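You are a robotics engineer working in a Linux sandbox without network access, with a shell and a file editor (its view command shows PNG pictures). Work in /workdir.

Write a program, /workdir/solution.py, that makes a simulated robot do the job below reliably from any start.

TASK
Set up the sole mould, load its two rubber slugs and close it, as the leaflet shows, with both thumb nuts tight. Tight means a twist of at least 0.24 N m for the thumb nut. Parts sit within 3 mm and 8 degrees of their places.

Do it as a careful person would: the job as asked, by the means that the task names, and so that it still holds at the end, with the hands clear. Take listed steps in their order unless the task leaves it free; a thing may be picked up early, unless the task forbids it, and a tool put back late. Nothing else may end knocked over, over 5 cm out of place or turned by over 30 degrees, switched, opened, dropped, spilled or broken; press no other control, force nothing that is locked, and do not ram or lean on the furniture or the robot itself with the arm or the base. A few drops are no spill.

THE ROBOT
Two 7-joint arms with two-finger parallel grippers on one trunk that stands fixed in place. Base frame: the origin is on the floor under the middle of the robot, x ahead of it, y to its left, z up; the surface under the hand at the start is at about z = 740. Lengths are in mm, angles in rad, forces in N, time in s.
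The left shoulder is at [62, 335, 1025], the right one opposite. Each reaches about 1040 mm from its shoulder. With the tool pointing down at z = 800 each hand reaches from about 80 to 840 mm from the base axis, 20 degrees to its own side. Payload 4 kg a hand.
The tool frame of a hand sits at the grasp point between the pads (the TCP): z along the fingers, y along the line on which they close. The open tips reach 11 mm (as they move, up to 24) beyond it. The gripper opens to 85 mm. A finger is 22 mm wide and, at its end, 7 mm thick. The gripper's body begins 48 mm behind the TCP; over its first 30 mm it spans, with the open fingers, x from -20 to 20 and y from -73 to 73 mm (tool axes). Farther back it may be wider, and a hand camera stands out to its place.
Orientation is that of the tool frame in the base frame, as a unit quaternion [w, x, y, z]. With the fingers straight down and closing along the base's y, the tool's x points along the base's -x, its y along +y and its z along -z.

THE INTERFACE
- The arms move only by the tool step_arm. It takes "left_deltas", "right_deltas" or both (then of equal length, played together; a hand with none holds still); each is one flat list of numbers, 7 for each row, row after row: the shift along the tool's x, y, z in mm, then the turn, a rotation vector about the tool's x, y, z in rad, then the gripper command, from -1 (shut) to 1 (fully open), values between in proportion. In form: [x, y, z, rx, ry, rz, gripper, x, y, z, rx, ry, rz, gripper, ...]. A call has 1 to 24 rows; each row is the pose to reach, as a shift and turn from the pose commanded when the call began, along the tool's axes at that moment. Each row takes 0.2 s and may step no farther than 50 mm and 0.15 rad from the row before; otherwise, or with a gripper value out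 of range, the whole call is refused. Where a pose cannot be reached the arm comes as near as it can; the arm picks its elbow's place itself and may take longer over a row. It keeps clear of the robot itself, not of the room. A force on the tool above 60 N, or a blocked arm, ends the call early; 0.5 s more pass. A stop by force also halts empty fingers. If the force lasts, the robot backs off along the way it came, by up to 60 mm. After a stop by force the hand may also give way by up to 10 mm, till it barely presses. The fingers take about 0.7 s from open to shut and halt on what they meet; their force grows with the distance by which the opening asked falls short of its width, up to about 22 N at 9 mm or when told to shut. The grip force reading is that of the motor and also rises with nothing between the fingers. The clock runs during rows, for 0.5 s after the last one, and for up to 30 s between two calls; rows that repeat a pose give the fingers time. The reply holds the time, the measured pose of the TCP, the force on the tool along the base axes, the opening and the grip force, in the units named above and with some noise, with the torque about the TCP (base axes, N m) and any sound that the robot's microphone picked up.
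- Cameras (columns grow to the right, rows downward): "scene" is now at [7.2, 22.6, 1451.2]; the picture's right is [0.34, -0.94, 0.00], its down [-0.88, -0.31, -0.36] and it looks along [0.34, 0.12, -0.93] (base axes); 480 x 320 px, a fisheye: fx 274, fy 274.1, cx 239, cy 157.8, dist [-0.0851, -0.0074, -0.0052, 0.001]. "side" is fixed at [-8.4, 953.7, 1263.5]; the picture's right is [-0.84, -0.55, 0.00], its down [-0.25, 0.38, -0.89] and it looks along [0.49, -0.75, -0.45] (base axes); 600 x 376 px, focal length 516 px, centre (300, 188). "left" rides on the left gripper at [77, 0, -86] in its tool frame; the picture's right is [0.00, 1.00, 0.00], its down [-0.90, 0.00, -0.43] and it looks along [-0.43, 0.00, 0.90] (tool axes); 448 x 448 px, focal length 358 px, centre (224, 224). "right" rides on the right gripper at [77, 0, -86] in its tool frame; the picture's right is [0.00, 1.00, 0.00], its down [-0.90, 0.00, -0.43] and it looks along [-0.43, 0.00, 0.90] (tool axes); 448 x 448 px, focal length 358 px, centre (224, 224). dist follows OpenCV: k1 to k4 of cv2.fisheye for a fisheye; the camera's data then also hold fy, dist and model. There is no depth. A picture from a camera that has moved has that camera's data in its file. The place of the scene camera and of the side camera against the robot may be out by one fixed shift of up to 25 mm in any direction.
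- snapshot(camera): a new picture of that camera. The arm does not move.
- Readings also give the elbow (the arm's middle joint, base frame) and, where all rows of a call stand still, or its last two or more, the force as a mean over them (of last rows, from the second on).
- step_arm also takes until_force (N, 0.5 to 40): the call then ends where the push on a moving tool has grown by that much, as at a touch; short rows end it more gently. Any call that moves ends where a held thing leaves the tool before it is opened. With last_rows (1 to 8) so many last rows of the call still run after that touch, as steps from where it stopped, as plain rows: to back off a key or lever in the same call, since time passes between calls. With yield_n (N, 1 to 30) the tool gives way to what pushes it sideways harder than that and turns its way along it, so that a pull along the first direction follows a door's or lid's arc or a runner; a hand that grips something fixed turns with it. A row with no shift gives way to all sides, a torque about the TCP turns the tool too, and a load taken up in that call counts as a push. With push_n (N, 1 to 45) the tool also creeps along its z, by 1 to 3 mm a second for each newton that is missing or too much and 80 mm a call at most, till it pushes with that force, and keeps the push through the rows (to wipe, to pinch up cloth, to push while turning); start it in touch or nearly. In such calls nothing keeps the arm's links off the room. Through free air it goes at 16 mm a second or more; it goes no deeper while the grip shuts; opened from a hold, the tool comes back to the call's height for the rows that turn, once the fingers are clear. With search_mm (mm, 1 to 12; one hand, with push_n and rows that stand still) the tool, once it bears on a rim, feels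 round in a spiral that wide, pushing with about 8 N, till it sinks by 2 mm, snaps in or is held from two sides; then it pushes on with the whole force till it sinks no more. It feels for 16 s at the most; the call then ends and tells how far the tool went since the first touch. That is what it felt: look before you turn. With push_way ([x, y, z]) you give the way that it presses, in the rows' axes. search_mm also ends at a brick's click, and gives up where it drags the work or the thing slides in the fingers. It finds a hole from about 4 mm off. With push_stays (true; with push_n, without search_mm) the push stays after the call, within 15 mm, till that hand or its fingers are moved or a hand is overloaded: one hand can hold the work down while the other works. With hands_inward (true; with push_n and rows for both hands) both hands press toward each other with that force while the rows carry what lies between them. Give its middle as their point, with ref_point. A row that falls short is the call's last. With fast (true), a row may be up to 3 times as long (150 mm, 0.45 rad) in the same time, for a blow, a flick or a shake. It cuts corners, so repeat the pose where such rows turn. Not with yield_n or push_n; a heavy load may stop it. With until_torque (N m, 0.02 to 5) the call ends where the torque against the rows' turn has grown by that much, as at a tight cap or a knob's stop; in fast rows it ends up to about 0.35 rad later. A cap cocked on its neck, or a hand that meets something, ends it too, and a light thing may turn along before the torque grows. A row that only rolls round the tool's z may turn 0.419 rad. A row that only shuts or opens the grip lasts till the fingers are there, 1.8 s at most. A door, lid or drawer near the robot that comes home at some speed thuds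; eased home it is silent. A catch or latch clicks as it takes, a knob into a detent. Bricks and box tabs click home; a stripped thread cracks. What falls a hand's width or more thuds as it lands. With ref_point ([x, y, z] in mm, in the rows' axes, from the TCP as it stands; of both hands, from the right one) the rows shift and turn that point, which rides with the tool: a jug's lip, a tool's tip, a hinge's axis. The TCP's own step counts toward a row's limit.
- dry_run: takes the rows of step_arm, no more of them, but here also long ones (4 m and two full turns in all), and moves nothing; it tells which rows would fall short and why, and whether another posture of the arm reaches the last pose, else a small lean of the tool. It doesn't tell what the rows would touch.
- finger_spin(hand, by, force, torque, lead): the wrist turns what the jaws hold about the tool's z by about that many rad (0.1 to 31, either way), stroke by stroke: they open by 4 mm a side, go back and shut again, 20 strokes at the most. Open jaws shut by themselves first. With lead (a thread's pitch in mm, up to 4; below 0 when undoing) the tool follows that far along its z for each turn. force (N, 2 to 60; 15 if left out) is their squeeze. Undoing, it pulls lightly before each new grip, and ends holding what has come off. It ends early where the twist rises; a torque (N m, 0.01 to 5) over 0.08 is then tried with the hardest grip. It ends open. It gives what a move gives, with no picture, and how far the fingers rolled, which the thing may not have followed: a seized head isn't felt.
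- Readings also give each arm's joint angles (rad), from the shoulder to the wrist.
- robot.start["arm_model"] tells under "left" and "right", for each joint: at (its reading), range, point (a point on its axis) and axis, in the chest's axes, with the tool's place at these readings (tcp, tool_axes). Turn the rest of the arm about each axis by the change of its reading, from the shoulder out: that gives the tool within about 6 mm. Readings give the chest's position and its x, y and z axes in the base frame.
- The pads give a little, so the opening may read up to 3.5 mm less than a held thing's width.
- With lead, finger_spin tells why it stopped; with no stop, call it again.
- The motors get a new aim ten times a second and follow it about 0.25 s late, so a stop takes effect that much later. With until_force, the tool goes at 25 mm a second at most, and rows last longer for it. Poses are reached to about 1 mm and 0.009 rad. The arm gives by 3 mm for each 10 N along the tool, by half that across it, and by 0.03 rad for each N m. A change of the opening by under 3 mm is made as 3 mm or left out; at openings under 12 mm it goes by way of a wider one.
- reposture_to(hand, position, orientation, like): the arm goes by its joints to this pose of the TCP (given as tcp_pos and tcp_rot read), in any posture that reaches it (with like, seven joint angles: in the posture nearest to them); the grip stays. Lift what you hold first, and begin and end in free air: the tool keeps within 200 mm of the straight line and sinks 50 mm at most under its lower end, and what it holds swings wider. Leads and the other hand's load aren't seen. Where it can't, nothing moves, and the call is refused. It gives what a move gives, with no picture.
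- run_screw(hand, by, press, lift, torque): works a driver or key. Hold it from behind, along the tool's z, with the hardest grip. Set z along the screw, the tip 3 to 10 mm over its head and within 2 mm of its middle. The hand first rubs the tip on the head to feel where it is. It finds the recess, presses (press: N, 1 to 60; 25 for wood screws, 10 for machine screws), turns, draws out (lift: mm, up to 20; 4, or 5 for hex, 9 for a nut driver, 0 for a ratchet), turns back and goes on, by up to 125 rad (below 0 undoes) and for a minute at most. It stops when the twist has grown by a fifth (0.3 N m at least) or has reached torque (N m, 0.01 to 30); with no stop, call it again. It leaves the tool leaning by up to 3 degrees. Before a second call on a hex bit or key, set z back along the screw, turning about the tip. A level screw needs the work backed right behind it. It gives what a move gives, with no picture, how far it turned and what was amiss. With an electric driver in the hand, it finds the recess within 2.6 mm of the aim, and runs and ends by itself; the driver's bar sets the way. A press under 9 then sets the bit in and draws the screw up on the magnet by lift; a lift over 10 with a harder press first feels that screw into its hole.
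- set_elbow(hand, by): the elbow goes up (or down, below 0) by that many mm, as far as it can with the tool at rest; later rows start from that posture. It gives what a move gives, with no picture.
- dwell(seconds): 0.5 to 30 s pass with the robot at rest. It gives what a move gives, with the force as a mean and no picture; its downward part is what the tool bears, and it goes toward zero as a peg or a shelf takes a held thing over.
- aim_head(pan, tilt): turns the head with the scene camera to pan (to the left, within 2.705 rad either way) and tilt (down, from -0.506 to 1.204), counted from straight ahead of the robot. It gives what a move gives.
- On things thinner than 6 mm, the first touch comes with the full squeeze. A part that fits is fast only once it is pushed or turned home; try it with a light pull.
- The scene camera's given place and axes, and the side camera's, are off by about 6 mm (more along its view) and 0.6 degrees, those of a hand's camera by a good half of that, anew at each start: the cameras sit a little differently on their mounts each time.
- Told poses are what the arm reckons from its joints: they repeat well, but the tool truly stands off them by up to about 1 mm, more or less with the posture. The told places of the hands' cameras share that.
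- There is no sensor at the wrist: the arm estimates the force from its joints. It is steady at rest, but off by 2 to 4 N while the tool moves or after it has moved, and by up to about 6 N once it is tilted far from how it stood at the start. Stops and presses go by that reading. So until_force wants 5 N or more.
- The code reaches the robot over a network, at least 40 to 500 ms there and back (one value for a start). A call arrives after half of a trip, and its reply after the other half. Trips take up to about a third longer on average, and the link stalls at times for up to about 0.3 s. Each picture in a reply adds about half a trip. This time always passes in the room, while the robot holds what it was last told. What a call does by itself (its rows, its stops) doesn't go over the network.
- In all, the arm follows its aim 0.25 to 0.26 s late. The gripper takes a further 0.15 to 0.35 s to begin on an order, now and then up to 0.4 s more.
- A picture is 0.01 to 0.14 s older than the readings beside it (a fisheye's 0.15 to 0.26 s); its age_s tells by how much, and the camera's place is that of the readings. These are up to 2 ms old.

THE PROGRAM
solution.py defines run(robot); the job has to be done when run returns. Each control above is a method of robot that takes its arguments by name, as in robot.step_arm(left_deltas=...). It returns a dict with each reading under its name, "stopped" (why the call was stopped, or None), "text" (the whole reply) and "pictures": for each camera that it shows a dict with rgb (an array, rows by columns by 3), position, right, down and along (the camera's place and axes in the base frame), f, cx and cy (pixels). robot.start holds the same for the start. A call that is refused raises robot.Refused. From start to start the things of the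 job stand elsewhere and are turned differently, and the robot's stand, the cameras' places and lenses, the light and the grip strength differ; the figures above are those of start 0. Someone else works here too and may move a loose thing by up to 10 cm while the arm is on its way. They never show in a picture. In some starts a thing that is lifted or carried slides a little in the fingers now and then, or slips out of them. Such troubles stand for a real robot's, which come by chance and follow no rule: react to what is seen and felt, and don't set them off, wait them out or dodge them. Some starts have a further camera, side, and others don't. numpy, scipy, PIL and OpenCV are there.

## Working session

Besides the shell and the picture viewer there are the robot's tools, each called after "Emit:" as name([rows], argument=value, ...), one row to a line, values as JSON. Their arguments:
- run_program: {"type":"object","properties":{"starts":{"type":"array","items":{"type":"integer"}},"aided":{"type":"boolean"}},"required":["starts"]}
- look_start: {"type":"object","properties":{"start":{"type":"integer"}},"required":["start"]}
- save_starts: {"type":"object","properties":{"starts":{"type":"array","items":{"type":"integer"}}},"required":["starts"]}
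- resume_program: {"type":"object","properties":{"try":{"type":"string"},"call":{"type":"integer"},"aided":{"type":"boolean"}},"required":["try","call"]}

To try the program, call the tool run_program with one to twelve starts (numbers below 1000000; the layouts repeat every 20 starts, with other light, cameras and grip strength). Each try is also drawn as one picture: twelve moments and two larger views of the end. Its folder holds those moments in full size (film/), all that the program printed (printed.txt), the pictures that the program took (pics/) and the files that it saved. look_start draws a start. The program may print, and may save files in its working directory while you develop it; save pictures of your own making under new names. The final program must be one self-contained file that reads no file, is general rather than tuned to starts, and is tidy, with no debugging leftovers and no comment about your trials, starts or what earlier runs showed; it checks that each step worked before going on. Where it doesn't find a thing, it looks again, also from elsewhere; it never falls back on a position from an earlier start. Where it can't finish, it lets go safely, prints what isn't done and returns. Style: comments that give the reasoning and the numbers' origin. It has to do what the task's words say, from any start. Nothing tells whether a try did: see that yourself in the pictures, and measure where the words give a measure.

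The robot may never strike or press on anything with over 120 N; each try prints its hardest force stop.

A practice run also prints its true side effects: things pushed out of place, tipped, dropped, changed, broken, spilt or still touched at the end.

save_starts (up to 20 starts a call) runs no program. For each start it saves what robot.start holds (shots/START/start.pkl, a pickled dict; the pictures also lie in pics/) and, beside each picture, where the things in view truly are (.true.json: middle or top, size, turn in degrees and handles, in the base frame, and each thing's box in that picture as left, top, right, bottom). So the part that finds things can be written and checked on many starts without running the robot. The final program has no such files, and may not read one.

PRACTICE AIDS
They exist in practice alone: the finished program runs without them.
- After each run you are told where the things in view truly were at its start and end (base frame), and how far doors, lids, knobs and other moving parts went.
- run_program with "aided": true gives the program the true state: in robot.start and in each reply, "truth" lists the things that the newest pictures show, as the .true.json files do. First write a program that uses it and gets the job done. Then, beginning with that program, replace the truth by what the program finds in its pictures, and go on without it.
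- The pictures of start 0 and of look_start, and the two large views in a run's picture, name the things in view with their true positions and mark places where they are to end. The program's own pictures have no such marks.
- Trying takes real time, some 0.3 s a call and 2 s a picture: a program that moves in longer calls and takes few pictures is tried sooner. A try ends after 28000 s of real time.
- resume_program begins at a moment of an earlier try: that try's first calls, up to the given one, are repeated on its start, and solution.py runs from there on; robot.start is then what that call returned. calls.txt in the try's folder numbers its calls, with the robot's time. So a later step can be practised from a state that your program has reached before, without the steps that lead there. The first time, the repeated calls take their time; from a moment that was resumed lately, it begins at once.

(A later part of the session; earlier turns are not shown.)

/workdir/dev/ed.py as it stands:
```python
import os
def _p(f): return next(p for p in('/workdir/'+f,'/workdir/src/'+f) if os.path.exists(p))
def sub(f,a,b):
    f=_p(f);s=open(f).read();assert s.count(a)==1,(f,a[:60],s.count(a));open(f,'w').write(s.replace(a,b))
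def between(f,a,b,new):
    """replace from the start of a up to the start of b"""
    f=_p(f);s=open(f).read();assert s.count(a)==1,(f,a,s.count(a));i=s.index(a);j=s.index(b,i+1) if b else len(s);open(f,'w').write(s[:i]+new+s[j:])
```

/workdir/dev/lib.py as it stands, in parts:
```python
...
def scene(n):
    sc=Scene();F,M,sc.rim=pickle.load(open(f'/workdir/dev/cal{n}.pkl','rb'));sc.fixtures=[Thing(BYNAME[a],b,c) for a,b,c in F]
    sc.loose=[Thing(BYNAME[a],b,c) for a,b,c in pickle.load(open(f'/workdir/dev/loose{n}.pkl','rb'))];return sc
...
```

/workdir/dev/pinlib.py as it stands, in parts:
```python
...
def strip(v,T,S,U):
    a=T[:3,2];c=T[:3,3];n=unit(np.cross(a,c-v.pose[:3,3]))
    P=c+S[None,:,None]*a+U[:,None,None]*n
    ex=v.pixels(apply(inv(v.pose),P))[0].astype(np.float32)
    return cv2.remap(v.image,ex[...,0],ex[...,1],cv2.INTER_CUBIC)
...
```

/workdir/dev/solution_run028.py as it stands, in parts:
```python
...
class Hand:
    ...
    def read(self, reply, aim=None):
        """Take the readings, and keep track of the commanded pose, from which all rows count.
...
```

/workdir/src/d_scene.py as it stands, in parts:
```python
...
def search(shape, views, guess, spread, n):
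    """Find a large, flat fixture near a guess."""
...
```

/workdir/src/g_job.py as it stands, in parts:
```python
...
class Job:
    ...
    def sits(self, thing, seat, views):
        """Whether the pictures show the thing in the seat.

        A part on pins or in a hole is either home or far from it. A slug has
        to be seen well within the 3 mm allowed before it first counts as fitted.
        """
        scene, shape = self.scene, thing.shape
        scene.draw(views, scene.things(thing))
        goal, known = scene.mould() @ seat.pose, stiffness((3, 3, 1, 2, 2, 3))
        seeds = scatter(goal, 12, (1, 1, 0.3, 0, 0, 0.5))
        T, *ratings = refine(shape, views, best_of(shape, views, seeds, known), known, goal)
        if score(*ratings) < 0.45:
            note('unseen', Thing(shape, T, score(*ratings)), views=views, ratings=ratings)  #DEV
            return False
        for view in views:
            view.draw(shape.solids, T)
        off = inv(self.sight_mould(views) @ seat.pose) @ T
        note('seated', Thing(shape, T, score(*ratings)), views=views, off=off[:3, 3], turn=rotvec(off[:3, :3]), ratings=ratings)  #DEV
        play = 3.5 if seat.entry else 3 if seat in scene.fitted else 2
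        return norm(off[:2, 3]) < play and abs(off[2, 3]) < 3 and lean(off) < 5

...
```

```bash
cd /workdir; python3 - <<'E'
import glob,re
import numpy as np
first=[];later=[]
for f in sorted(glob.glob('runs/02[2-9]_start*/log.txt')):
    prev=''
    for l in open(f):
        m=re.search(r' seated slug s(\S+)(?: tru\[(\S+) (\S+) (\S+)\]\S*)? off=\[(\S+) (\S+) (\S+)\]',l)
        if m:
            v=[float(x) for x in m.groups()[4:]]
            (first if 'down' in prev else later).append(v)
            if np.hypot(*v[:2])>1.3: print(f[5:18],l[:110].strip())
        if ' mould ' not in l: prev=l
for a in (first,later):
    a=np.array(a);print(len(a),a.mean(0).round(2),a.std(0).round(2),np.percentile(np.hypot(a[:,0],a[:,1]),(50,90,97,100)).round(2))
E
```

```text
023_start220/ 271 555s seated slug s0.65 tru[-0.51 -0.42 0.37]t0 off=[1.4 0.71 0.39] turn=[0.82 0.32 0.03] ratings=[0.65 0.9
023_start222/ 272 541s seated slug s0.07 off=[-2.4 -3.9 0.04] turn=[0.33 0.26 -0.04] ratings=[0.29 0]
023_start225/ 571 1304s seated slug s0.83 tru[-0.23 -0.13 -0.1]t0 off=[1.1 0.7 -0.02] turn=[-0.53 -0.73 -0.13] ratings=[0.83
023_start230/ 234 560s seated slug s0.09 off=[-3.5 -2.1 0.21] turn=[-0.01 0.2 0.03] ratings=[0.33 0.01]
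023_start230/ 234 560s seated slug s0.06 off=[3.7 1.2 -0.36] turn=[-0.1 -0.38 0.05] ratings=[0.26 0]
023_start231/ 245 499s seated slug s0.08 off=[3.4 -4.1 -0.1] turn=[0.02 0.47 0.02] ratings=[0.31 0]
023_start231/ 245 499s seated slug s0.81 tru[0.66 -0.96 0.2]t0 off=[0.98 1.2 0.43] turn=[-0.17 -0.18 -0.03] ratings=[0.81 0.
023_start231/ 249 508s seated slug s0.70 tru[0.51 -0.96 0.43]t0 off=[0.75 1.3 0.59] turn=[0.22 1.1 0.02] ratings=[0.7 0.98]
023_start231/ 249 508s seated slug s0.81 tru[0.66 -0.96 0.2]t0 off=[0.97 1.1 0.43] turn=[-0.17 -0.18 -0.05] ratings=[0.81 0.
023_start231/ 272 551s seated slug s0.72 tru[0.24 0.14 0.66]t0 off=[-1.6 0.09 0.69] turn=[0.17 0.01 -0.02] ratings=[0.72 0.9
023_start231/ 428 860s seated slug s0.79 tru[-0.1 -0.61 0.54]t0 off=[0.9 2.2 0.52] turn=[-0.29 -0.12 0.09] ratings=[0.79 0.9
023_start231/ 432 872s seated slug s0.77 tru[-0.29 -0.29 0.62]t0 off=[0.84 2.2 0.68] turn=[-0.12 0.26 -0.12] ratings=[0.77 0
023_start231/ 432 872s seated slug s0.76 tru[0.25 -0.27 -0.05]t0 off=[-1.4 0.56 -0.06] turn=[-0.54 -0.08 0.03] ratings=[0.76
023_start231/ 440 894s seated slug s0.79 tru[-0.17 -0.53 0.68]t0 off=[0.77 2.2 0.64] turn=[-0.28 -0.23 0.04] ratings=[0.79 0
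023_start231/ 440 894s seated slug s0.82 tru[0.11 -0.33 0.13]t0 off=[-1.4 0.52 0.09] turn=[-0.51 -0.08 0.02] ratings=[0.82 0
023_start231/ 448 919s seated slug s0.81 tru[-0.43 -0.43 0.79]t0 off=[0.68 1.9 0.65] turn=[-0.47 -0.09 -0.03] ratings=[0.81
023_start231/ 452 929s seated slug s0.78 tru[-0.17 -0.44 0.63]t0 off=[0.87 2.2 0.65] turn=[0.01 0.12 -0.07] ratings=[0.78 0.
023_start231/ 452 929s seated slug s0.80 tru[0.02 -0.39 0.34]t0 off=[-1.3 0.47 0.21] turn=[-0.48 -0.11 -0.05] ratings=[0.8 0
023_start231/ 460 953s seated slug s0.75 tru[-0.23 -0.18 0.85]t0 off=[0.62 2.1 0.78] turn=[-0.47 -0 0.03] ratings=[0.75 0.97
023_start231/ 460 953s seated slug s0.80 tru[0.38 -0.19 0.47]t0 off=[-1.3 0.77 0.39] turn=[-0.74 -0.22 0.05] ratings=[0.8 0.
023_start231/ 468 977s seated slug s0.81 tru[0.04 -0.63 0.57]t0 off=[0.83 2.2 0.55] turn=[-0.43 -0.08 -0] ratings=[0.81 0.97
023_start231/ 468 977s seated slug s0.78 tru[0.35 -0.57 0.1]t0 off=[-1.3 0.57 0.09] turn=[-0.72 -0.56 -0.02] ratings=[0.78 0
023_start231/ 476 1001s seated slug s0.77 tru[-0.04 -0.56 1.2]t0 off=[0.74 2.2 1.1] turn=[-0.51 -0.18 -0] ratings=[0.77 0.97
023_start231/ 476 1001s seated slug s0.75 tru[0.24 -0.66 0.73]t0 off=[-1.2 0.63 0.6] turn=[-0.58 -0.64 0.01] ratings=[0.75 0
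023_start231/ 484 1025s seated slug s0.80 tru[-0.18 -0.63 0.84]t0 off=[0.75 2.2 0.77] turn=[-0.4 -0.11 -0.04] ratings=[0.8 0
023_start231/ 484 1025s seated slug s0.77 tru[0.13 -0.65 0.41]t0 off=[-1.2 0.67 0.34] turn=[-0.6 -0.41 -0.06] ratings=[0.77
023_start231/ 492 1049s seated slug s0.76 tru[-0.1 -0.34 0.92]t0 off=[0.58 2.1 0.88] turn=[-0.62 0.02 -0.02] ratings=[0.76 0
023_start231/ 496 1060s seated slug s0.75 tru[-0.32 -0.37 0.94]t0 off=[0.95 2.3 0.82] turn=[-0.18 0.48 -0.15] ratings=[0.75
023_start231/ 496 1060s seated slug s0.71 tru[0.43 -0.6 0.33]t0 off=[-1.2 0.77 0.28] turn=[-0.72 -0.22 -0.01] ratings=[0.71
023_start233/ 293 602s seated slug s0.09 off=[2.4 3.4 -0.5] turn=[-0.28 -0.26 0.1] ratings=[0.34 0]
023_start233/ 293 602s seated slug s0.07 off=[0.53 2.4 -0.1] turn=[0.03 -0.12 0.09] ratings=[0.29 0]
024_start244/ 430 1049s seated slug s0.77 tru[1.2 -1.3 0.47]t0 off=[1.3 0.23 0.39] turn=[0.01 -0.31 0.07] ratings=[0.77 0.86
024_start244/ 602 1429s seated slug s0.77 tru[0.09 0.24 -0.39]t0 off=[1.7 -0.11 -0.21] turn=[-0.11 0.17 -0.15] ratings=[0.77
024_start245/ 527 1421s seated slug s0.80 tru[0.39 0.45 -0.42]t180 off=[-5.6 5.0 -0.16] turn=[0.1 0.42 0.24] ratings=[0.8 0.
024_start245/ 531 1435s seated slug s0.75 tru[-0.25 0.26 -0.63]t180 off=[-5.2 4.7 -0.33] turn=[-0.67 -0.32 0.26] ratings=[0.
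024_start245/ 539 1460s seated slug s0.79 tru[0.17 0.48 -0.04]t180 off=[-5.3 4.7 0.14] turn=[-0.69 0.25 0.28] ratings=[0.79
024_start245/ 547 1483s seated slug s0.82 tru[0.07 0.49 -0.6]t180 off=[-5.4 4.7 -0.42] turn=[-0.83 -0.25 0.22] ratings=[0.82
024_start245/ 556 1508s seated slug s0.80 tru[0.18 0.78 -0.61]t180 off=[-5.5 4.8 -0.38] turn=[-0.26 0.45 0.22] ratings=[0.8
024_start245/ 564 1531s seated slug s0.82 tru[0.24 0.66 -0.52]t180 off=[-5.4 4.7 -0.28] turn=[-0.94 -0.22 0.27] ratings=[0.8
024_start245/ 572 1554s seated slug s0.84 tru[-0.14 0.45 -0.5]t180 off=[-5.3 4.7 -0.29] turn=[-0.31 0.08 0.23] ratings=[0.84
024_start245/ 581 1580s seated slug s0.80 tru[0.44 0.66 -0.05]t180 off=[-5.4 5.1 0.11] turn=[-0.1 0.72 0.19] ratings=[0.8 0.
024_start245/ 590 1605s seated slug s0.83 tru[0.1 0.57 -0.27]t180 off=[-5.3 4.8 -0.1] turn=[-0.58 -0.09 0.22] ratings=[0.83
024_start246/ 412 1111s seated slug s0.79 tru[0.33 0.29 0.61]t0 off=[-0.21 1.3 0.62] turn=[0.02 0.32 0.11] ratings=[0.79 0.8
024_start246/ 434 1175s seated slug s0.82 tru[-0.16 0.05 0.57]t0 off=[-0.31 1.3 0.55] turn=[0.02 0.41 0.22] ratings=[0.82 0.
024_start247/ 442 1039s seated slug s0.75 tru[-1.5 -0.03 0.34]t0 off=[0.83 1.2 0.51] turn=[-0.99 0.17 0.11] ratings=[0.75 0.
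024_start247/ 463 1094s seated slug s0.72 tru[-1.7 -0.33 0.14]t0 off=[0.96 1.2 0.22] turn=[-0.91 0.14 0.04] ratings=[0.72 0.
024_start247/ 522 1240s seated slug s0.74 tru[-1.5 0.09 0.54]t0 off=[0.67 1.2 0.61] turn=[-0.75 0.13 0.22] ratings=[0.74 0.9
024_start249/ 317 671s seated slug s0.71 tru[-1.2 -0.22 0.02]t0 off=[-2.0 -0.83 0.04] turn=[-0.35 -0.28 0] ratings=[0.71 0.9
024_start249/ 323 687s seated slug s0.77 tru[-1.1 -0.21 -0.26]t0 off=[-2.2 -0.52 -0.12] turn=[0.74 1.1 0.02] ratings=[0.77 0
024_start249/ 327 699s seated slug s0.80 tru[-2.0 -0.06 0.32]t0 off=[-2.1 -1.0 0.54] turn=[-0.43 0.39 0.04] ratings=[0.8 0.9
024_start249/ 349 753s seated slug s0.72 tru[-0.43 -0.62 0.29]t0 off=[-1.1 -0.75 0.43] turn=[0.7 -0.26 -0.05] ratings=[0.72
024_start249/ 588 1322s seated slug s0.80 tru[-1.6 0.07 0.36]t0 off=[-1.2 -0.75 0.41] turn=[-0.39 1.2 0.03] ratings=[0.8 0.9
024_start251/ 460 1008s seated slug s0.80 tru[0.41 -0.02 0.55]t0 off=[-1.3 0.25 0.54] turn=[-0.72 -0.07 0.09] ratings=[0.8 0
027_start310/ 256 499s seated slug s0.68 off=[-1.3 0.04 0.5] turn=[0.89 -0.57 -0.02] ratings=[0.68 0.99]
027_start310/ 353 685s seated slug s0.84 off=[-1.3 -0.12 0.01] turn=[-0.4 -0.02 0.03] ratings=[0.84 0.97]
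027_start310/ 438 858s seated slug s0.79 off=[0.64 1.5 0.36] turn=[-0.34 0.21 0.06] ratings=[0.79 0.96]
027_start310/ 438 858s seated slug s0.84 off=[-1.5 -0.17 0.25] turn=[-0.72 0.38 0.06] ratings=[0.84 0.97]
027_start314/ 242 512s seated slug s0.70 off=[-1.5 -0.18 0.54] turn=[0.35 0.34 0] ratings=[0.7 0.96]
027_start314/ 316 666s seated slug s0.71 off=[-1.3 -0.33 0.1] turn=[-0.66 -0.68 -0.08] ratings=[0.71 0.94]
027_start315/ 479 938s seated slug s0.86 off=[-1.3 0.74 0.07] turn=[-0.37 0.3 -0.02] ratings=[0.86 0.95]
027_start318/ 281 562s seated slug s0.74 off=[1.3 -0.04 0.28] turn=[-0.21 0.72 -0.16] ratings=[0.74 0.98]
027_start318/ 413 815s seated slug s0.80 off=[1.4 0.08 0.12] turn=[-0.36 1.1 0.01] ratings=[0.8 0.95]
87 [-0.07  0.04  0.36] [0.65 0.46 0.19] [0.66 1.22 1.54 2.17]
176 [-0.27  0.6   0.16] [1.51 1.3  0.36] [1.01 2.36 7.13 7.51]
```

```bash
cd /workdir; python3 - <<'E'
exec(open('/workdir/dev/ed.py').read())
sub('g_job.py','''        A part on pins or in a hole is either home or far from it. A slug has
        to be seen well within the 3 mm allowed before it first counts as fitted.
''','''        A part on pins or in a hole is either home or far from it. A slug may be
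        3 mm out, less the 0.5 that a picture may be; newly laid, it has to do better.
''')
sub('g_job.py','play = 3.5 if seat.entry else 3 if seat in scene.fitted else 2','play = 3.5 if seat.entry else 2.5 if seat in scene.fitted else 1.6')
E
sh dev/mk.sh dev/tail.py; python3 dev/replay.py 027_start310 3
```

```text
358 701s plan left guide pin c9.5 p90 o16 RELAY[426.0 -8.0]
361 712s grasp guide pin s1.00 short=0.32 width=58.0 want=58.0 force=[0.5 0.6 1.3]
363 717s END real=94.9 cpu=84.1
the guide pin left the fingers; trying again
diverges at 364/644 step_arm
```

Emit:
run_program(starts=[1010,1011,1012,1013,1014,1015,1016,1017,1018,1019])

```text
start 1010: the program ran to its end; ended at 1552 s after 578 calls; force stops 0; side effects: none; picture: runs/030_start1010/film.png
truly, at the start (base frame, mm): guide pin middle [575.0, 26.0, 778.0], turned -90.0 degrees; guide pin middle [575.0, -38.0, 778.0], turned -90.0 degrees; guide pin middle [575.0, -102.0, 778.0], turned -90.0 degrees; guide pin middle [575.0, -166.0, 778.0], turned -90.0 degrees; core pin middle [608.0, 251.0, 752.0], turned 142.0 degrees; core pin middle [349.0, 90.0, 752.0], turned -106.0 degrees; core pin middle [520.0, -102.0, 761.0], turned -90.0 degrees; core pin middle [520.0, -166.0, 761.0], turned -90.0 degrees; heel tread plate middle [453.0, 44.0, 754.0], turned 138.0 degrees; size insert middle [476.0, -54.0, 754.0], turned -90.0 degrees; toe tread plate middle [448.0, -153.0, 754.0], turned -90.0 degrees; rubber slug middle [330.0, 179.0, 747.0], turned -95.0 degrees; rubber slug middle [371.0, 49.0, 756.0], turned 107.0 degrees; red cavity half middle [342.0, 421.0, 762.0], turned -77.0 degrees; silver cavity half middle [435.0, 502.0, 762.0], turned 88.0 degrees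; mould lid middle [538.0, 510.0, 778.0], turned -90.0 degrees
truly, at the end (base frame, mm): guide pin middle [450.0, 146.0, 777.0], turned -81.0 degrees; guide pin middle [530.0, 146.0, 777.0], turned -89.0 degrees; guide pin middle [450.0, 294.0, 777.0], turned -90.0 degrees; guide pin middle [530.0, 294.0, 777.0], turned -104.0 degrees; core pin middle [490.0, 242.0, 776.0], turned 148.0 degrees; core pin middle [491.0, 199.0, 776.0], turned -104.0 degrees; core pin middle [495.0, 154.0, 776.0], turned -83.0 degrees; core pin middle [490.0, 286.0, 776.0], turned -68.0 degrees; heel tread plate middle [490.0, 265.0, 769.0], turned -90.0 degrees; size insert middle [489.0, 220.0, 769.0], turned -90.0 degrees; toe tread plate middle [491.0, 174.0, 769.0], turned -90.0 degrees; rubber slug middle [490.0, 177.0, 781.0], turned -99.0 degrees; rubber slug middle [491.0, 264.0, 781.0], turned 104.0 degrees; red cavity half middle [463.0, 220.0, 777.0], turned -90.0 degrees; silver cavity half middle [517.0, 220.0, 777.0], turned -90.0 degrees; mould lid middle [490.0, 220.0, 812.0], turned -91.0 degrees
the thumb nut is not where it was; trying again
The mould is loaded and closed, and both thumb nuts are tight.

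start 1011: the program ran to its end; ended at 1767 s after 593 calls; force stops 0; side effects: none; picture: runs/030_start1011/film.png
truly, at the start (base frame, mm): guide pin middle [625.0, -24.0, 778.0], turned -90.0 degrees; guide pin middle [625.0, -88.0, 778.0], turned -90.0 degrees; guide pin middle [625.0, -152.0, 778.0], turned -90.0 degrees; guide pin middle [625.0, -216.0, 778.0], turned -90.0 degrees; core pin middle [356.0, 101.0, 752.0], turned -12.0 degrees; core pin middle [630.0, 138.0, 752.0], turned 46.0 degrees; core pin middle [563.0, -244.0, 761.0], turned 170.0 degrees; core pin middle [570.0, -216.0, 761.0], turned -90.0 degrees; heel tread plate middle [731.0, -190.0, 745.0], turned -96.0 degrees; size insert middle [437.0, -77.0, 754.0], turned -127.0 degrees; toe tread plate middle [479.0, -202.0, 754.0], turned -172.0 degrees; rubber slug middle [420.0, 204.0, 747.0], turned 99.0 degrees; rubber slug middle [343.0, 145.0, 747.0], turned 3.0 degrees; red cavity half middle [363.0, 312.0, 762.0], turned -89.0 degrees; silver cavity half middle [464.0, 454.0, 762.0], turned -89.0 degrees; mould lid middle [629.0, 530.0, 775.0], turned 122.0 degrees
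truly, at the end (base frame, mm): guide pin middle [500.0, 244.0, 777.0], turned -100.0 degrees; guide pin middle [580.0, 96.0, 777.0], turned -79.0 degrees; guide pin middle [580.0, 244.0, 777.0], turned -101.0 degrees; guide pin middle [500.0, 96.0, 777.0], turned -75.0 degrees; core pin middle [546.0, 105.0, 776.0], turned -8.0 degrees; core pin middle [540.0, 192.0, 776.0], turned 44.0 degrees; core pin middle [540.0, 149.0, 776.0], turned 168.0 degrees; core pin middle [539.0, 235.0, 776.0], turned -114.0 degrees; heel tread plate middle [539.0, 215.0, 769.0], turned -90.0 degrees; size insert middle [540.0, 170.0, 769.0], turned -90.0 degrees; toe tread plate middle [541.0, 125.0, 769.0], turned -90.0 degrees; rubber slug middle [540.0, 215.0, 781.0], turned 88.0 degrees; rubber slug middle [540.0, 127.0, 781.0], turned 7.0 degrees; red cavity half middle [513.0, 170.0, 777.0], turned -90.0 degrees; silver cavity half middle [567.0, 170.0, 777.0], turned -90.0 degrees; mould lid middle [539.0, 170.0, 812.0], turned 90.0 degrees
the collar is not where it was; trying again
The mould is loaded and closed, and both thumb nuts are tight.

start 1012: the program ran to its end; ended at 1542 s after 588 calls; force stops 0; side effects: none; picture: runs/030_start1012/film.png
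truly, at the start (base frame, mm): guide pin middle [625.0, 76.0, 778.0], turned -90.0 degrees; guide pin middle [625.0, 12.0, 778.0], turned -90.0 degrees; guide pin middle [625.0, -52.0, 778.0], turned -90.0 degrees; guide pin middle [625.0, -116.0, 778.0], turned -90.0 degrees; core pin middle [399.0, 213.0, 752.0], turned -165.0 degrees; core pin middle [772.0, -131.0, 752.0], turned -140.0 degrees; core pin middle [570.0, -52.0, 761.0], turned -90.0 degrees; core pin middle [570.0, -116.0, 761.0], turned -90.0 degrees; heel tread plate middle [362.0, -14.0, 754.0], turned -166.0 degrees; size insert middle [498.0, -17.0, 754.0], turned -90.0 degrees; toe tread plate middle [498.0, -103.0, 754.0], turned -90.0 degrees; rubber slug middle [600.0, -225.0, 747.0], turned 102.0 degrees; rubber slug middle [370.0, 84.0, 756.0], turned -77.0 degrees; red cavity half middle [364.0, 503.0, 762.0], turned -92.0 degrees; silver cavity half middle [470.0, 514.0, 762.0], turned -113.0 degrees; mould lid middle [653.0, 616.0, 772.0], turned -91.0 degrees
truly, at the end (base frame, mm): guide pin middle [580.0, 196.0, 777.0], turned -101.0 degrees; guide pin middle [499.0, 344.0, 777.0], turned -101.0 degrees; guide pin middle [580.0, 344.0, 777.0], turned -101.0 degrees; guide pin middle [500.0, 196.0, 777.0], turned -73.0 degrees; core pin middle [540.0, 249.0, 776.0], turned -161.0 degrees; core pin middle [540.0, 337.0, 776.0], turned -126.0 degrees; core pin middle [541.0, 292.0, 776.0], turned -87.0 degrees; core pin middle [546.0, 205.0, 776.0], turned -83.0 degrees; heel tread plate middle [540.0, 315.0, 769.0], turned -89.0 degrees; size insert middle [539.0, 270.0, 769.0], turned -90.0 degrees; toe tread plate middle [540.0, 225.0, 769.0], turned -90.0 degrees; rubber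 slug middle [540.0, 227.0, 781.0], turned 100.0 degrees; rubber slug middle [540.0, 313.0, 781.0], turned -84.0 degrees; red cavity half middle [513.0, 270.0, 777.0], turned -90.0 degrees; silver cavity half middle [567.0, 269.0, 777.0], turned -90.0 degrees; mould lid middle [539.0, 270.0, 812.0], turned -90.0 degrees
The mould is loaded and closed, and both thumb nuts are tight.

start 1013: the program ran to its end; ended at 1615 s after 597 calls; force stops 0; side effects: none; picture: runs/030_start1013/film.png
truly, at the start (base frame, mm): guide pin middle [625.0, -124.0, 778.0], turned -90.0 degrees; guide pin middle [625.0, -188.0, 778.0], turned -90.0 degrees; guide pin middle [625.0, -252.0, 778.0], turned -90.0 degrees; guide pin middle [625.0, -316.0, 778.0], turned -90.0 degrees; core pin middle [638.0, 147.0, 752.0], turned -34.0 degrees; core pin middle [386.0, -217.0, 761.0], turned -57.0 degrees; core pin middle [532.0, -324.0, 761.0], turned 72.0 degrees; core pin middle [570.0, -316.0, 761.0], turned -90.0 degrees; heel tread plate middle [502.0, -107.0, 754.0], turned -73.0 degrees; size insert middle [461.0, -208.0, 754.0], turned 147.0 degrees; toe tread plate middle [457.0, -299.0, 754.0], turned 110.0 degrees; rubber slug middle [391.0, -23.0, 747.0], turned -116.0 degrees; rubber slug middle [640.0, -13.0, 747.0], turned -126.0 degrees; red cavity half middle [348.0, 197.0, 761.0], turned -87.0 degrees; silver cavity half middle [477.0, 347.0, 762.0], turned -90.0 degrees; mould lid middle [589.0, 347.0, 778.0], turned -90.0 degrees
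truly, at the end (base frame, mm): guide pin middle [500.0, -4.0, 777.0], turned -105.0 degrees; guide pin middle [500.0, 144.0, 777.0], turned -84.0 degrees; guide pin middle [580.0, 144.0, 777.0], turned -79.0 degrees; guide pin middle [580.0, -4.0, 777.0], turned -104.0 degrees; core pin middle [540.0, 92.0, 776.0], turned -31.0 degrees; core pin middle [540.0, 136.0, 776.0], turned -76.0 degrees; core pin middle [540.0, 49.0, 776.0], turned 72.0 degrees; core pin middle [544.0, 5.0, 776.0], turned -80.0 degrees; heel tread plate middle [539.0, 115.0, 769.0], turned -90.0 degrees; size insert middle [540.0, 70.0, 769.0], turned -90.0 degrees; toe tread plate middle [540.0, 25.0, 769.0], turned -91.0 degrees; rubber slug middle [540.0, 113.0, 781.0], turned -122.0 degrees; rubber slug middle [540.0, 26.0, 781.0], turned -151.0 degrees; red cavity half middle [513.0, 70.0, 777.0], turned -90.0 degrees; silver cavity half middle [567.0, 69.0, 777.0], turned -90.0 degrees; mould lid middle [540.0, 71.0, 812.0], turned -90.0 degrees
the size insert left the fingers; trying again
The mould is loaded and closed, and both thumb nuts are tight.

start 1014: the program ran to its end; ended at 1472 s after 645 calls; force stops 0; side effects: none; picture: runs/030_start1014/film.png
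truly, at the start (base frame, mm): guide pin middle [675.0, -74.0, 778.0], turned -90.0 degrees; guide pin middle [675.0, -138.0, 778.0], turned -90.0 degrees; guide pin middle [675.0, -202.0, 778.0], turned -90.0 degrees; guide pin middle [675.0, -266.0, 778.0], turned -90.0 degrees; core pin middle [707.0, 201.0, 752.0], turned 158.0 degrees; core pin middle [708.0, 59.0, 752.0], turned -67.0 degrees; core pin middle [613.0, -293.0, 761.0], turned 50.0 degrees; core pin middle [620.0, -266.0, 761.0], turned -90.0 degrees; heel tread plate middle [436.0, 34.0, 745.0], turned -97.0 degrees; size insert middle [539.0, -171.0, 754.0], turned -145.0 degrees; toe tread plate middle [548.0, -253.0, 754.0], turned -90.0 degrees; rubber slug middle [440.0, 228.0, 747.0], turned 162.0 degrees; rubber slug middle [713.0, 3.0, 747.0], turned -25.0 degrees; red cavity half middle [429.0, 447.0, 762.0], turned 94.0 degrees; silver cavity half middle [508.0, 410.0, 762.0], turned -88.0 degrees; mould lid middle [673.0, 490.0, 775.0], turned 57.0 degrees
truly, at the end (base frame, mm): guide pin middle [550.0, 194.0, 777.0], turned -80.0 degrees; guide pin middle [630.0, 194.0, 777.0], turned -101.0 degrees; guide pin middle [630.0, 46.0, 777.0], turned -98.0 degrees; guide pin middle [550.0, 46.0, 777.0], turned -79.0 degrees; core pin middle [590.0, 142.0, 776.0], turned 148.0 degrees; core pin middle [590.0, 99.0, 776.0], turned -80.0 degrees; core pin middle [595.0, 55.0, 776.0], turned 53.0 degrees; heel tread plate middle [590.0, 165.0, 769.0], turned -91.0 degrees; size insert middle [590.0, 120.0, 769.0], turned -90.0 degrees; toe tread plate middle [590.0, 75.0, 769.0], turned -91.0 degrees; rubber slug middle [590.0, 164.0, 781.0], turned 156.0 degrees; rubber slug middle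 [591.0, 76.0, 781.0], turned -36.0 degrees; red cavity half middle [563.0, 120.0, 777.0], turned -90.0 degrees; silver cavity half middle [617.0, 120.0, 777.0], turned -90.0 degrees; mould lid middle [589.0, 121.0, 812.0], turned 90.0 degrees; clamp collar middle [589.0, 14.0, 803.0], turned -75.0 degrees
the thumb nut left the fingers; trying again
the thumb nut left the fingers; trying again
no grip is free on the thumb nut; trying again
no grip is free on the thumb nut; trying again
no grip is free on the thumb nut; trying again
no grip is free on the thumb nut; trying again
no grip is free on the thumb nut; trying again
no grip is free on the thumb nut; trying again
no grip is free on the thumb nut; trying again
Not done: the thumb nut and the parts after it are not fitted.

start 1015: the program ran to its end; ended at 1812 s after 602 calls; force stops 0; side effects: none; picture: runs/030_start1015/film.png
truly, at the start (base frame, mm): guide pin middle [575.0, -24.0, 778.0], turned -90.0 degrees; guide pin middle [575.0, -88.0, 778.0], turned -90.0 degrees; guide pin middle [575.0, -152.0, 778.0], turned -90.0 degrees; guide pin middle [575.0, -216.0, 778.0], turned -90.0 degrees; core pin middle [287.0, 65.0, 752.0], turned -27.0 degrees; core pin middle [276.0, -128.0, 745.0], turned 92.0 degrees; core pin middle [520.0, -152.0, 761.0], turned -90.0 degrees; core pin middle [520.0, -216.0, 761.0], turned -90.0 degrees; heel tread plate middle [366.0, -333.0, 745.0], turned -146.0 degrees; size insert middle [448.0, -117.0, 754.0], turned -90.0 degrees; toe tread plate middle [448.0, -203.0, 754.0], turned -90.0 degrees; rubber slug middle [321.0, -213.0, 756.0], turned -139.0 degrees; rubber slug middle [335.0, 86.0, 747.0], turned 104.0 degrees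; red cavity half middle [339.0, 386.0, 762.0], turned 79.0 degrees; silver cavity half middle [453.0, 450.0, 762.0], turned -88.0 degrees; mould lid middle [556.0, 529.0, 778.0], turned 93.0 degrees
truly, at the end (base frame, mm): guide pin middle [450.0, 96.0, 777.0], turned -95.0 degrees; guide pin middle [530.0, 97.0, 777.0], turned -80.0 degrees; guide pin middle [450.0, 244.0, 777.0], turned -108.0 degrees; guide pin middle [530.0, 244.0, 777.0], turned -116.0 degrees; core pin middle [495.0, 105.0, 776.0], turned -23.0 degrees; core pin middle [491.0, 235.0, 776.0], turned -147.0 degrees; core pin middle [490.0, 150.0, 776.0], turned -86.0 degrees; core pin middle [490.0, 192.0, 776.0], turned -96.0 degrees; heel tread plate middle [490.0, 215.0, 769.0], turned -90.0 degrees; size insert middle [490.0, 170.0, 769.0], turned -90.0 degrees; toe tread plate middle [490.0, 125.0, 769.0], turned -90.0 degrees; rubber slug middle [490.0, 213.0, 781.0], turned -140.0 degrees; rubber slug middle [490.0, 127.0, 781.0], turned 111.0 degrees; red cavity half middle [464.0, 171.0, 777.0], turned -90.0 degrees; silver cavity half middle [517.0, 170.0, 777.0], turned -90.0 degrees; mould lid middle [490.0, 170.0, 812.0], turned 90.0 degrees
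The mould is loaded and closed, and both thumb nuts are tight.

start 1016: the program ran to its end; ended at 2444 s after 652 calls; force stops 0; side effects: none; picture: runs/030_start1016/film.png
truly, at the start (base frame, mm): guide pin middle [575.0, 26.0, 778.0], turned -90.0 degrees; guide pin middle [575.0, -38.0, 778.0], turned -90.0 degrees; guide pin middle [575.0, -102.0, 778.0], turned -90.0 degrees; guide pin middle [575.0, -166.0, 778.0], turned -90.0 degrees; core pin middle [298.0, 256.0, 752.0], turned -137.0 degrees; core pin middle [711.0, -157.0, 752.0], turned 128.0 degrees; core pin middle [520.0, -102.0, 761.0], turned -90.0 degrees; core pin middle [520.0, -166.0, 761.0], turned -90.0 degrees; heel tread plate middle [319.0, -5.0, 754.0], turned 71.0 degrees; size insert middle [413.0, -62.0, 754.0], turned 55.0 degrees; toe tread plate middle [448.0, -153.0, 754.0], turned -90.0 degrees; rubber slug middle [358.0, 89.0, 747.0], turned 69.0 degrees; rubber slug middle [465.0, -263.0, 747.0], turned -146.0 degrees; red cavity half middle [340.0, 510.0, 762.0], turned -90.0 degrees; silver cavity half middle [425.0, 510.0, 762.0], turned -90.0 degrees; mould lid middle [538.0, 510.0, 778.0], turned -90.0 degrees
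truly, at the end (base frame, mm): guide pin middle [450.0, 146.0, 777.0], turned -83.0 degrees; guide pin middle [530.0, 294.0, 777.0], turned -99.0 degrees; guide pin middle [530.0, 146.0, 777.0], turned -90.0 degrees; guide pin middle [450.0, 294.0, 777.0], turned -120.0 degrees; core pin middle [490.0, 199.0, 776.0], turned -141.0 degrees; heel tread plate middle [490.0, 266.0, 769.0], turned -90.0 degrees; size insert middle [489.0, 220.0, 769.0], turned -89.0 degrees; toe tread plate middle [490.0, 175.0, 769.0], turned -90.0 degrees; rubber slug middle [489.0, 265.0, 781.0], turned 66.0 degrees; rubber slug middle [491.0, 178.0, 781.0], turned -153.0 degrees; red cavity half middle [463.0, 220.0, 777.0], turned -90.0 degrees; silver cavity half middle [517.0, 220.0, 777.0], turned -90.0 degrees; mould lid middle [489.0, 220.0, 812.0], turned -90.0 degrees; clamp collar middle [489.0, 115.0, 803.0], turned -151.0 degrees; clamp collar middle [489.0, 326.0, 803.0], turned 120.0 degrees; thumb nut middle [490.0, 114.0, 816.0], turned -122.0 degrees
The mould is loaded and closed, and both thumb nuts are tight.

start 1017: the program ran to its end; ended at 1574 s after 548 calls; force stops 0; side effects: none; picture: runs/030_start1017/film.png
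truly, at the start (base frame, mm): guide pin middle [575.0, 76.0, 778.0], turned -90.0 degrees; guide pin middle [575.0, 12.0, 778.0], turned -90.0 degrees; guide pin middle [575.0, -52.0, 778.0], turned -90.0 degrees; guide pin middle [575.0, -116.0, 778.0], turned -90.0 degrees; core pin middle [357.0, 111.0, 761.0], turned -157.0 degrees; core pin middle [509.0, 112.0, 761.0], turned 108.0 degrees; core pin middle [540.0, -90.0, 761.0], turned 158.0 degrees; core pin middle [520.0, -116.0, 761.0], turned -90.0 degrees; heel tread plate middle [320.0, 231.0, 745.0], turned 42.0 degrees; size insert middle [448.0, -17.0, 754.0], turned -90.0 degrees; toe tread plate middle [457.0, -101.0, 754.0], turned -116.0 degrees; rubber slug middle [393.0, 199.0, 747.0], turned -74.0 degrees; rubber slug middle [604.0, 175.0, 747.0], turned -23.0 degrees; red cavity half middle [356.0, 418.0, 762.0], turned -76.0 degrees; silver cavity half middle [446.0, 551.0, 762.0], turned -89.0 degrees; mould lid middle [623.0, 583.0, 775.0], turned 177.0 degrees
truly, at the end (base frame, mm): guide pin middle [530.0, 344.0, 777.0], turned -82.0 degrees; guide pin middle [530.0, 196.0, 777.0], turned -97.0 degrees; guide pin middle [450.0, 196.0, 777.0], turned -95.0 degrees; guide pin middle [450.0, 344.0, 777.0], turned -94.0 degrees; core pin middle [489.0, 249.0, 776.0], turned -154.0 degrees; core pin middle [491.0, 292.0, 776.0], turned 115.0 degrees; core pin middle [495.0, 205.0, 776.0], turned -157.0 degrees; heel tread plate middle [490.0, 316.0, 769.0], turned -89.0 degrees; size insert middle [489.0, 270.0, 769.0], turned -90.0 degrees; toe tread plate middle [490.0, 225.0, 769.0], turned -90.0 degrees; rubber slug middle [489.0, 227.0, 781.0], turned -115.0 degrees; rubber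 slug middle [490.0, 313.0, 781.0], turned -23.0 degrees; red cavity half middle [464.0, 271.0, 777.0], turned -90.0 degrees; silver cavity half middle [517.0, 270.0, 777.0], turned -90.0 degrees; mould lid middle [490.0, 270.0, 812.0], turned 90.0 degrees; clamp collar middle [489.0, 164.0, 803.0], turned -96.0 degrees
The mould is loaded and closed, and both thumb nuts are tight.

start 1018: the program ran to its end; ended at 1577 s after 613 calls; force stops 0; side effects: none; picture: runs/030_start1018/film.png
truly, at the start (base frame, mm): guide pin middle [525.0, 26.0, 778.0], turned -90.0 degrees; guide pin middle [525.0, -38.0, 778.0], turned -90.0 degrees; guide pin middle [525.0, -102.0, 778.0], turned -90.0 degrees; guide pin middle [525.0, -166.0, 778.0], turned -90.0 degrees; core pin middle [293.0, 292.0, 752.0], turned 138.0 degrees; core pin middle [672.0, -245.0, 752.0], turned 91.0 degrees; core pin middle [470.0, -102.0, 761.0], turned -90.0 degrees; core pin middle [470.0, -166.0, 761.0], turned -90.0 degrees; heel tread plate middle [407.0, -278.0, 745.0], turned 140.0 degrees; size insert middle [354.0, -48.0, 754.0], turned -8.0 degrees; toe tread plate middle [398.0, -153.0, 754.0], turned -90.0 degrees; rubber slug middle [541.0, -220.0, 753.0], turned 173.0 degrees; rubber slug middle [426.0, 2.0, 756.0], turned 108.0 degrees; red cavity half middle [268.0, 559.0, 762.0], turned 95.0 degrees; silver cavity half middle [368.0, 495.0, 762.0], turned 95.0 degrees; mould lid middle [493.0, 532.0, 778.0], turned -98.0 degrees
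truly, at the end (base frame, mm): guide pin middle [400.0, 146.0, 777.0], turned -90.0 degrees; guide pin middle [480.0, 146.0, 777.0], turned -79.0 degrees; guide pin middle [480.0, 294.0, 777.0], turned -98.0 degrees; guide pin middle [400.0, 294.0, 777.0], turned -90.0 degrees; core pin middle [441.0, 287.0, 776.0], turned 137.0 degrees; heel tread plate middle [440.0, 265.0, 769.0], turned -90.0 degrees; size insert middle [440.0, 220.0, 769.0], turned -90.0 degrees; toe tread plate middle [440.0, 175.0, 769.0], turned -90.0 degrees; rubber slug middle [440.0, 176.0, 781.0], turned 101.0 degrees; red cavity half middle [413.0, 221.0, 777.0], turned -90.0 degrees; silver cavity half middle [467.0, 220.0, 777.0], turned -90.0 degrees; mould lid middle [441.0, 220.0, 812.0], turned -90.0 degrees; clamp collar middle [440.0, 114.0, 803.0], turned -92.0 degrees; clamp collar middle [440.0, 327.0, 803.0], turned 134.0 degrees; thumb nut middle [440.0, 114.0, 816.0], turned -148.0 degrees; thumb nut middle [440.0, 326.0, 816.0], turned -116.0 degrees
the fingers did not get round the slug; trying again
the slug is not where it was; trying again
The mould is loaded and closed, and both thumb nuts are tight.

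start 1019: the program ran to its end; ended at 1890 s after 611 calls; force stops 0; side effects: none; picture: runs/030_start1019/film.png
truly, at the start (base frame, mm): guide pin middle [575.0, 26.0, 778.0], turned -90.0 degrees; guide pin middle [575.0, -38.0, 778.0], turned -90.0 degrees; guide pin middle [575.0, -102.0, 778.0], turned -90.0 degrees; guide pin middle [575.0, -166.0, 778.0], turned -90.0 degrees; core pin middle [361.0, -229.0, 752.0], turned -84.0 degrees; core pin middle [378.0, 190.0, 752.0], turned -56.0 degrees; core pin middle [520.0, -102.0, 761.0], turned -90.0 degrees; core pin middle [520.0, -166.0, 761.0], turned -90.0 degrees; heel tread plate middle [765.0, -77.0, 745.0], turned 172.0 degrees; size insert middle [448.0, -67.0, 754.0], turned -90.0 degrees; toe tread plate middle [448.0, -153.0, 754.0], turned -90.0 degrees; rubber slug middle [307.0, 225.0, 747.0], turned -6.0 degrees; rubber slug middle [531.0, -267.0, 747.0], turned 164.0 degrees; red cavity half middle [330.0, 576.0, 762.0], turned -71.0 degrees; silver cavity half middle [440.0, 506.0, 762.0], turned -85.0 degrees; mould lid middle [552.0, 515.0, 778.0], turned -85.0 degrees
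truly, at the end (base frame, mm): guide pin middle [450.0, 146.0, 777.0], turned -105.0 degrees; guide pin middle [530.0, 146.0, 777.0], turned -82.0 degrees; guide pin middle [450.0, 294.0, 777.0], turned -94.0 degrees; guide pin middle [530.0, 294.0, 777.0], turned -101.0 degrees; core pin middle [490.0, 287.0, 776.0], turned -60.0 degrees; heel tread plate middle [490.0, 266.0, 769.0], turned -90.0 degrees; size insert middle [489.0, 220.0, 769.0], turned -90.0 degrees; toe tread plate middle [490.0, 175.0, 769.0], turned -90.0 degrees; rubber slug middle [490.0, 177.0, 781.0], turned -7.0 degrees; rubber slug middle [490.0, 263.0, 781.0], turned 158.0 degrees; red cavity half middle [463.0, 220.0, 777.0], turned -90.0 degrees; silver cavity half middle [517.0, 220.0, 777.0], turned -90.0 degrees; mould lid middle [489.0, 220.0, 812.0], turned -90.0 degrees; clamp collar middle [489.0, 115.0, 803.0], turned 138.0 degrees; clamp collar middle [490.0, 326.0, 803.0], turned 91.0 degrees; thumb nut middle [490.0, 326.0, 816.0], turned 91.0 degrees
the collar is not where it was; trying again
The mould is loaded and closed, and both thumb nuts are tight.
```

```bash
cd /workdir; cat dev/lg.sh; sh dev/lg.sh 030_start1014 500 660 | grep -v " cand \| mould \| seated " | cut -c1-150 | head -70; cat dev/show.py | cut -c1-200
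```

```text
# lg.sh run from to [pattern]
grep -v " cand " /workdir/runs/$1/log.txt | awk -v a=$2 -v b=$3 '$1>=a && $1<=b' | grep -E "${4:-.}" | sed 's/ ratings=.*//; s/ last=.*//; s/ want=[^ ]*//; s/ force=\[[^]]*\]//' | cut -d' ' -f1,3- | cut -c1-140
505 measure thumb nut s0.68 [498.0 103.4 748.0] t180 joint=0.69 moved=[0.74 -0.09 -0.01]
512 plan right thumb nut c2.1 p0 o16 seat[589.0 14.0]
514 measure thumb nut s0.89 [533.9 -382.0 748.0] t0 joint=0.89 moved=[0.65 -0.81 0.03]
514 plan right thumb nut c1.9 p0 o16 seat[589.0 14.0]
517 grasp thumb nut s1.00 short=0.51 width=31.3
523 load thumb nut s0.87 rated=[0.87 0.87] off=[-0.02 0.04 0.09 0.01 0.02 0.02]
525 near err=[-0.53 -0.45 -0.68]
526 down err=[0.27 -0.25 -0.68] width=30.7
532 plan right thumb nut c6.0 p135 o16 RELAY[444.0 -62.0]
535 measure thumb nut s0.63 [497.5 103.8 748.0] t180 joint=0.66 moved=[-0.51 0.37 -0]
535 plan right thumb nut c6.0 p135 o16 RELAY[462.0 -62.0]
538 grasp thumb nut s1.00 short=0.59 width=31.9
543 load thumb nut s0.68 rated=[0.68 0.36] off=[-0.12 0.06 -0.05 -0.01 0.06 -0.2]
545 near err=[-0.06 0.22 -0.77]
546 down err=[0.04 0.02 1.3] width=31.9
553 plan right thumb nut c6.3 p45 o16 RELAY[426.0 64.0]
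555 measure thumb nut s0.68 [464.6 -60.6 764.6] t90 joint=0.68 moved=[2.6 1.4 -1.3]
555 plan right thumb nut c6.0 p45 o16 RELAY[408.0 136.0]
558 grasp thumb nut s1.00 short=0.66 width=30.7
560 reply stopped=stopped in row 15 (right hand): the held thing left the tool; the commanded pose is now the measured one extra={}
560 TROUBLE text=the thumb nut left the fingers
571 measure thumb nut s0.72 [497.8 -19.2 747.7] t176 joint=0.72 moved=[0.03 0.46 1.2]
575 measure thumb nut s0.72 [497.6 -19.1 747.0] t176 joint=0.72 moved=[-0.2 0.03 -0.72]
575 TROUBLE text=no grip is free on the thumb nut
580 base base s0.84 moved=[1.5 0.03]
580 unseen thumb nut s0.03
585 measure thumb nut s0.71 [497.7 -19.3 747.2] t176 joint=0.71 moved=[0.14 -0.21 0.2]
585 TROUBLE text=no grip is free on the thumb nut
590 base base s0.84 moved=[1.4 0.08]
590 unseen thumb nut s0.02
595 measure thumb nut s0.72 [497.7 -19.5 747.1] t176 joint=0.72 moved=[-0.05 -0.17 -0.03]
595 TROUBLE text=no grip is free on the thumb nut
600 base base s0.85 moved=[1.4 0.16]
600 unseen thumb nut s0.02
605 measure thumb nut s0.72 [497.5 -19.6 746.6] t176 joint=0.72 moved=[-0.14 -0.1 -0.54]
605 TROUBLE text=no grip is free on the thumb nut
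610 base base s0.85 moved=[1.5 0.09]
610 unseen thumb nut s0.02
615 measure thumb nut s0.71 [497.7 -19.3 746.9] t176 joint=0.71 moved=[0.16 0.33 0.31]
615 TROUBLE text=no grip is free on the thumb nut
620 base base s0.86 moved=[1.2 0.12]
620 unseen thumb nut s0.01
628 measure thumb nut s0.70 [497.7 -19.0 747.3] t176 joint=0.7 moved=[-0.02 0.29 0.36]
628 TROUBLE text=no grip is free on the thumb nut
633 base base s0.85 moved=[1.2 0.12]
633 unseen thumb nut s0.01
638 measure thumb nut s0.73 [497.5 -19.2 746.8] t176 joint=0.73 moved=[-0.16 -0.26 -0.52]
638 TROUBLE text=no grip is free on the thumb nut
643 base base s0.83 moved=[1.6 0]
643 unseen thumb nut s0.02
645 END real=1471.7 cpu=187.6
exec(open('/workdir/dev/lib.py').read())
# show.py run call[:tag] ... [-r radius] : pictures of notes with the fitted thing drawn in
a=sys.argv[1:];R=0;S=448;C=4
for k in('-r','-s','-c'):
    if k in a: i=a.index(k);v=float(a[i+1]);del a[i:i+2];R,S,C={'-r':(v,S,C),'-s':(R,int(v),C),'-c':(R,S,int(v))}[k]
ims=[];lab=[]
for x in a:
    if '_' in x: N=notes(x);continue
    c,_,tag=x.partition(':')
    for n in N:
        if n.call==int(c) and n.ids and (n.tag==tag or not tag and n.tag!='mould'):
            for v in n.views():
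                v.clear();it=[(n.thing.shape,n.thing.pose)]
                ims.append(crop(v,it,n.thing.place,R,S) if R else cv2.resize(overlay(v,it),(S,S)));lab.append(f'{n.call} {n.tag}')
mont(ims,min(C,len(ims)),'/workdir/dev/o.png',labels=lab)
```

```bash
cd /workdir; sh dev/lg.sh 030_start1014 470 512 | grep -v " cand \| mould \| seated " | cut -c1-150 | head -20; python3 dev/show.py 030_start1014 555:measure 571:measure 585:measure -s 400 -c 3
```

```text
471 load collar s0.81 rated=[0.81 0.81] off=[-0.24 0.07 0.04 0 0.22 0.04]
473 near err=[0 0.19 -0.18]
474 down err=[0.2 0.29 0.12] width=23.9
482 plan left thumb nut c2.0 p0 o16 seat[589.0 226.0]
484 measure thumb nut s0.91 [404.1 -90.8 757.0] t0 joint=0.91 moved=[0.55 -0.34 0.02]
484 plan left thumb nut c1.8 p0 o16 seat[589.0 226.0]
487 grasp thumb nut s1.00 short=0.33 width=30.7
489 reply stopped=stopped in row 10 (left hand): the held thing left the tool; the commanded pose is now the measured one extra={}
489 TROUBLE text=the thumb nut left the fingers
495 base base s0.91 moved=[0.58 0.09]
495 unseen thumb nut s0.04
495 unseen thumb nut s0.04
505 measure thumb nut s0.68 [498.0 103.4 748.0] t180 joint=0.69 moved=[0.74 -0.09 -0.01]
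512 plan right thumb nut c2.1 p0 o16 seat[589.0 14.0]
```

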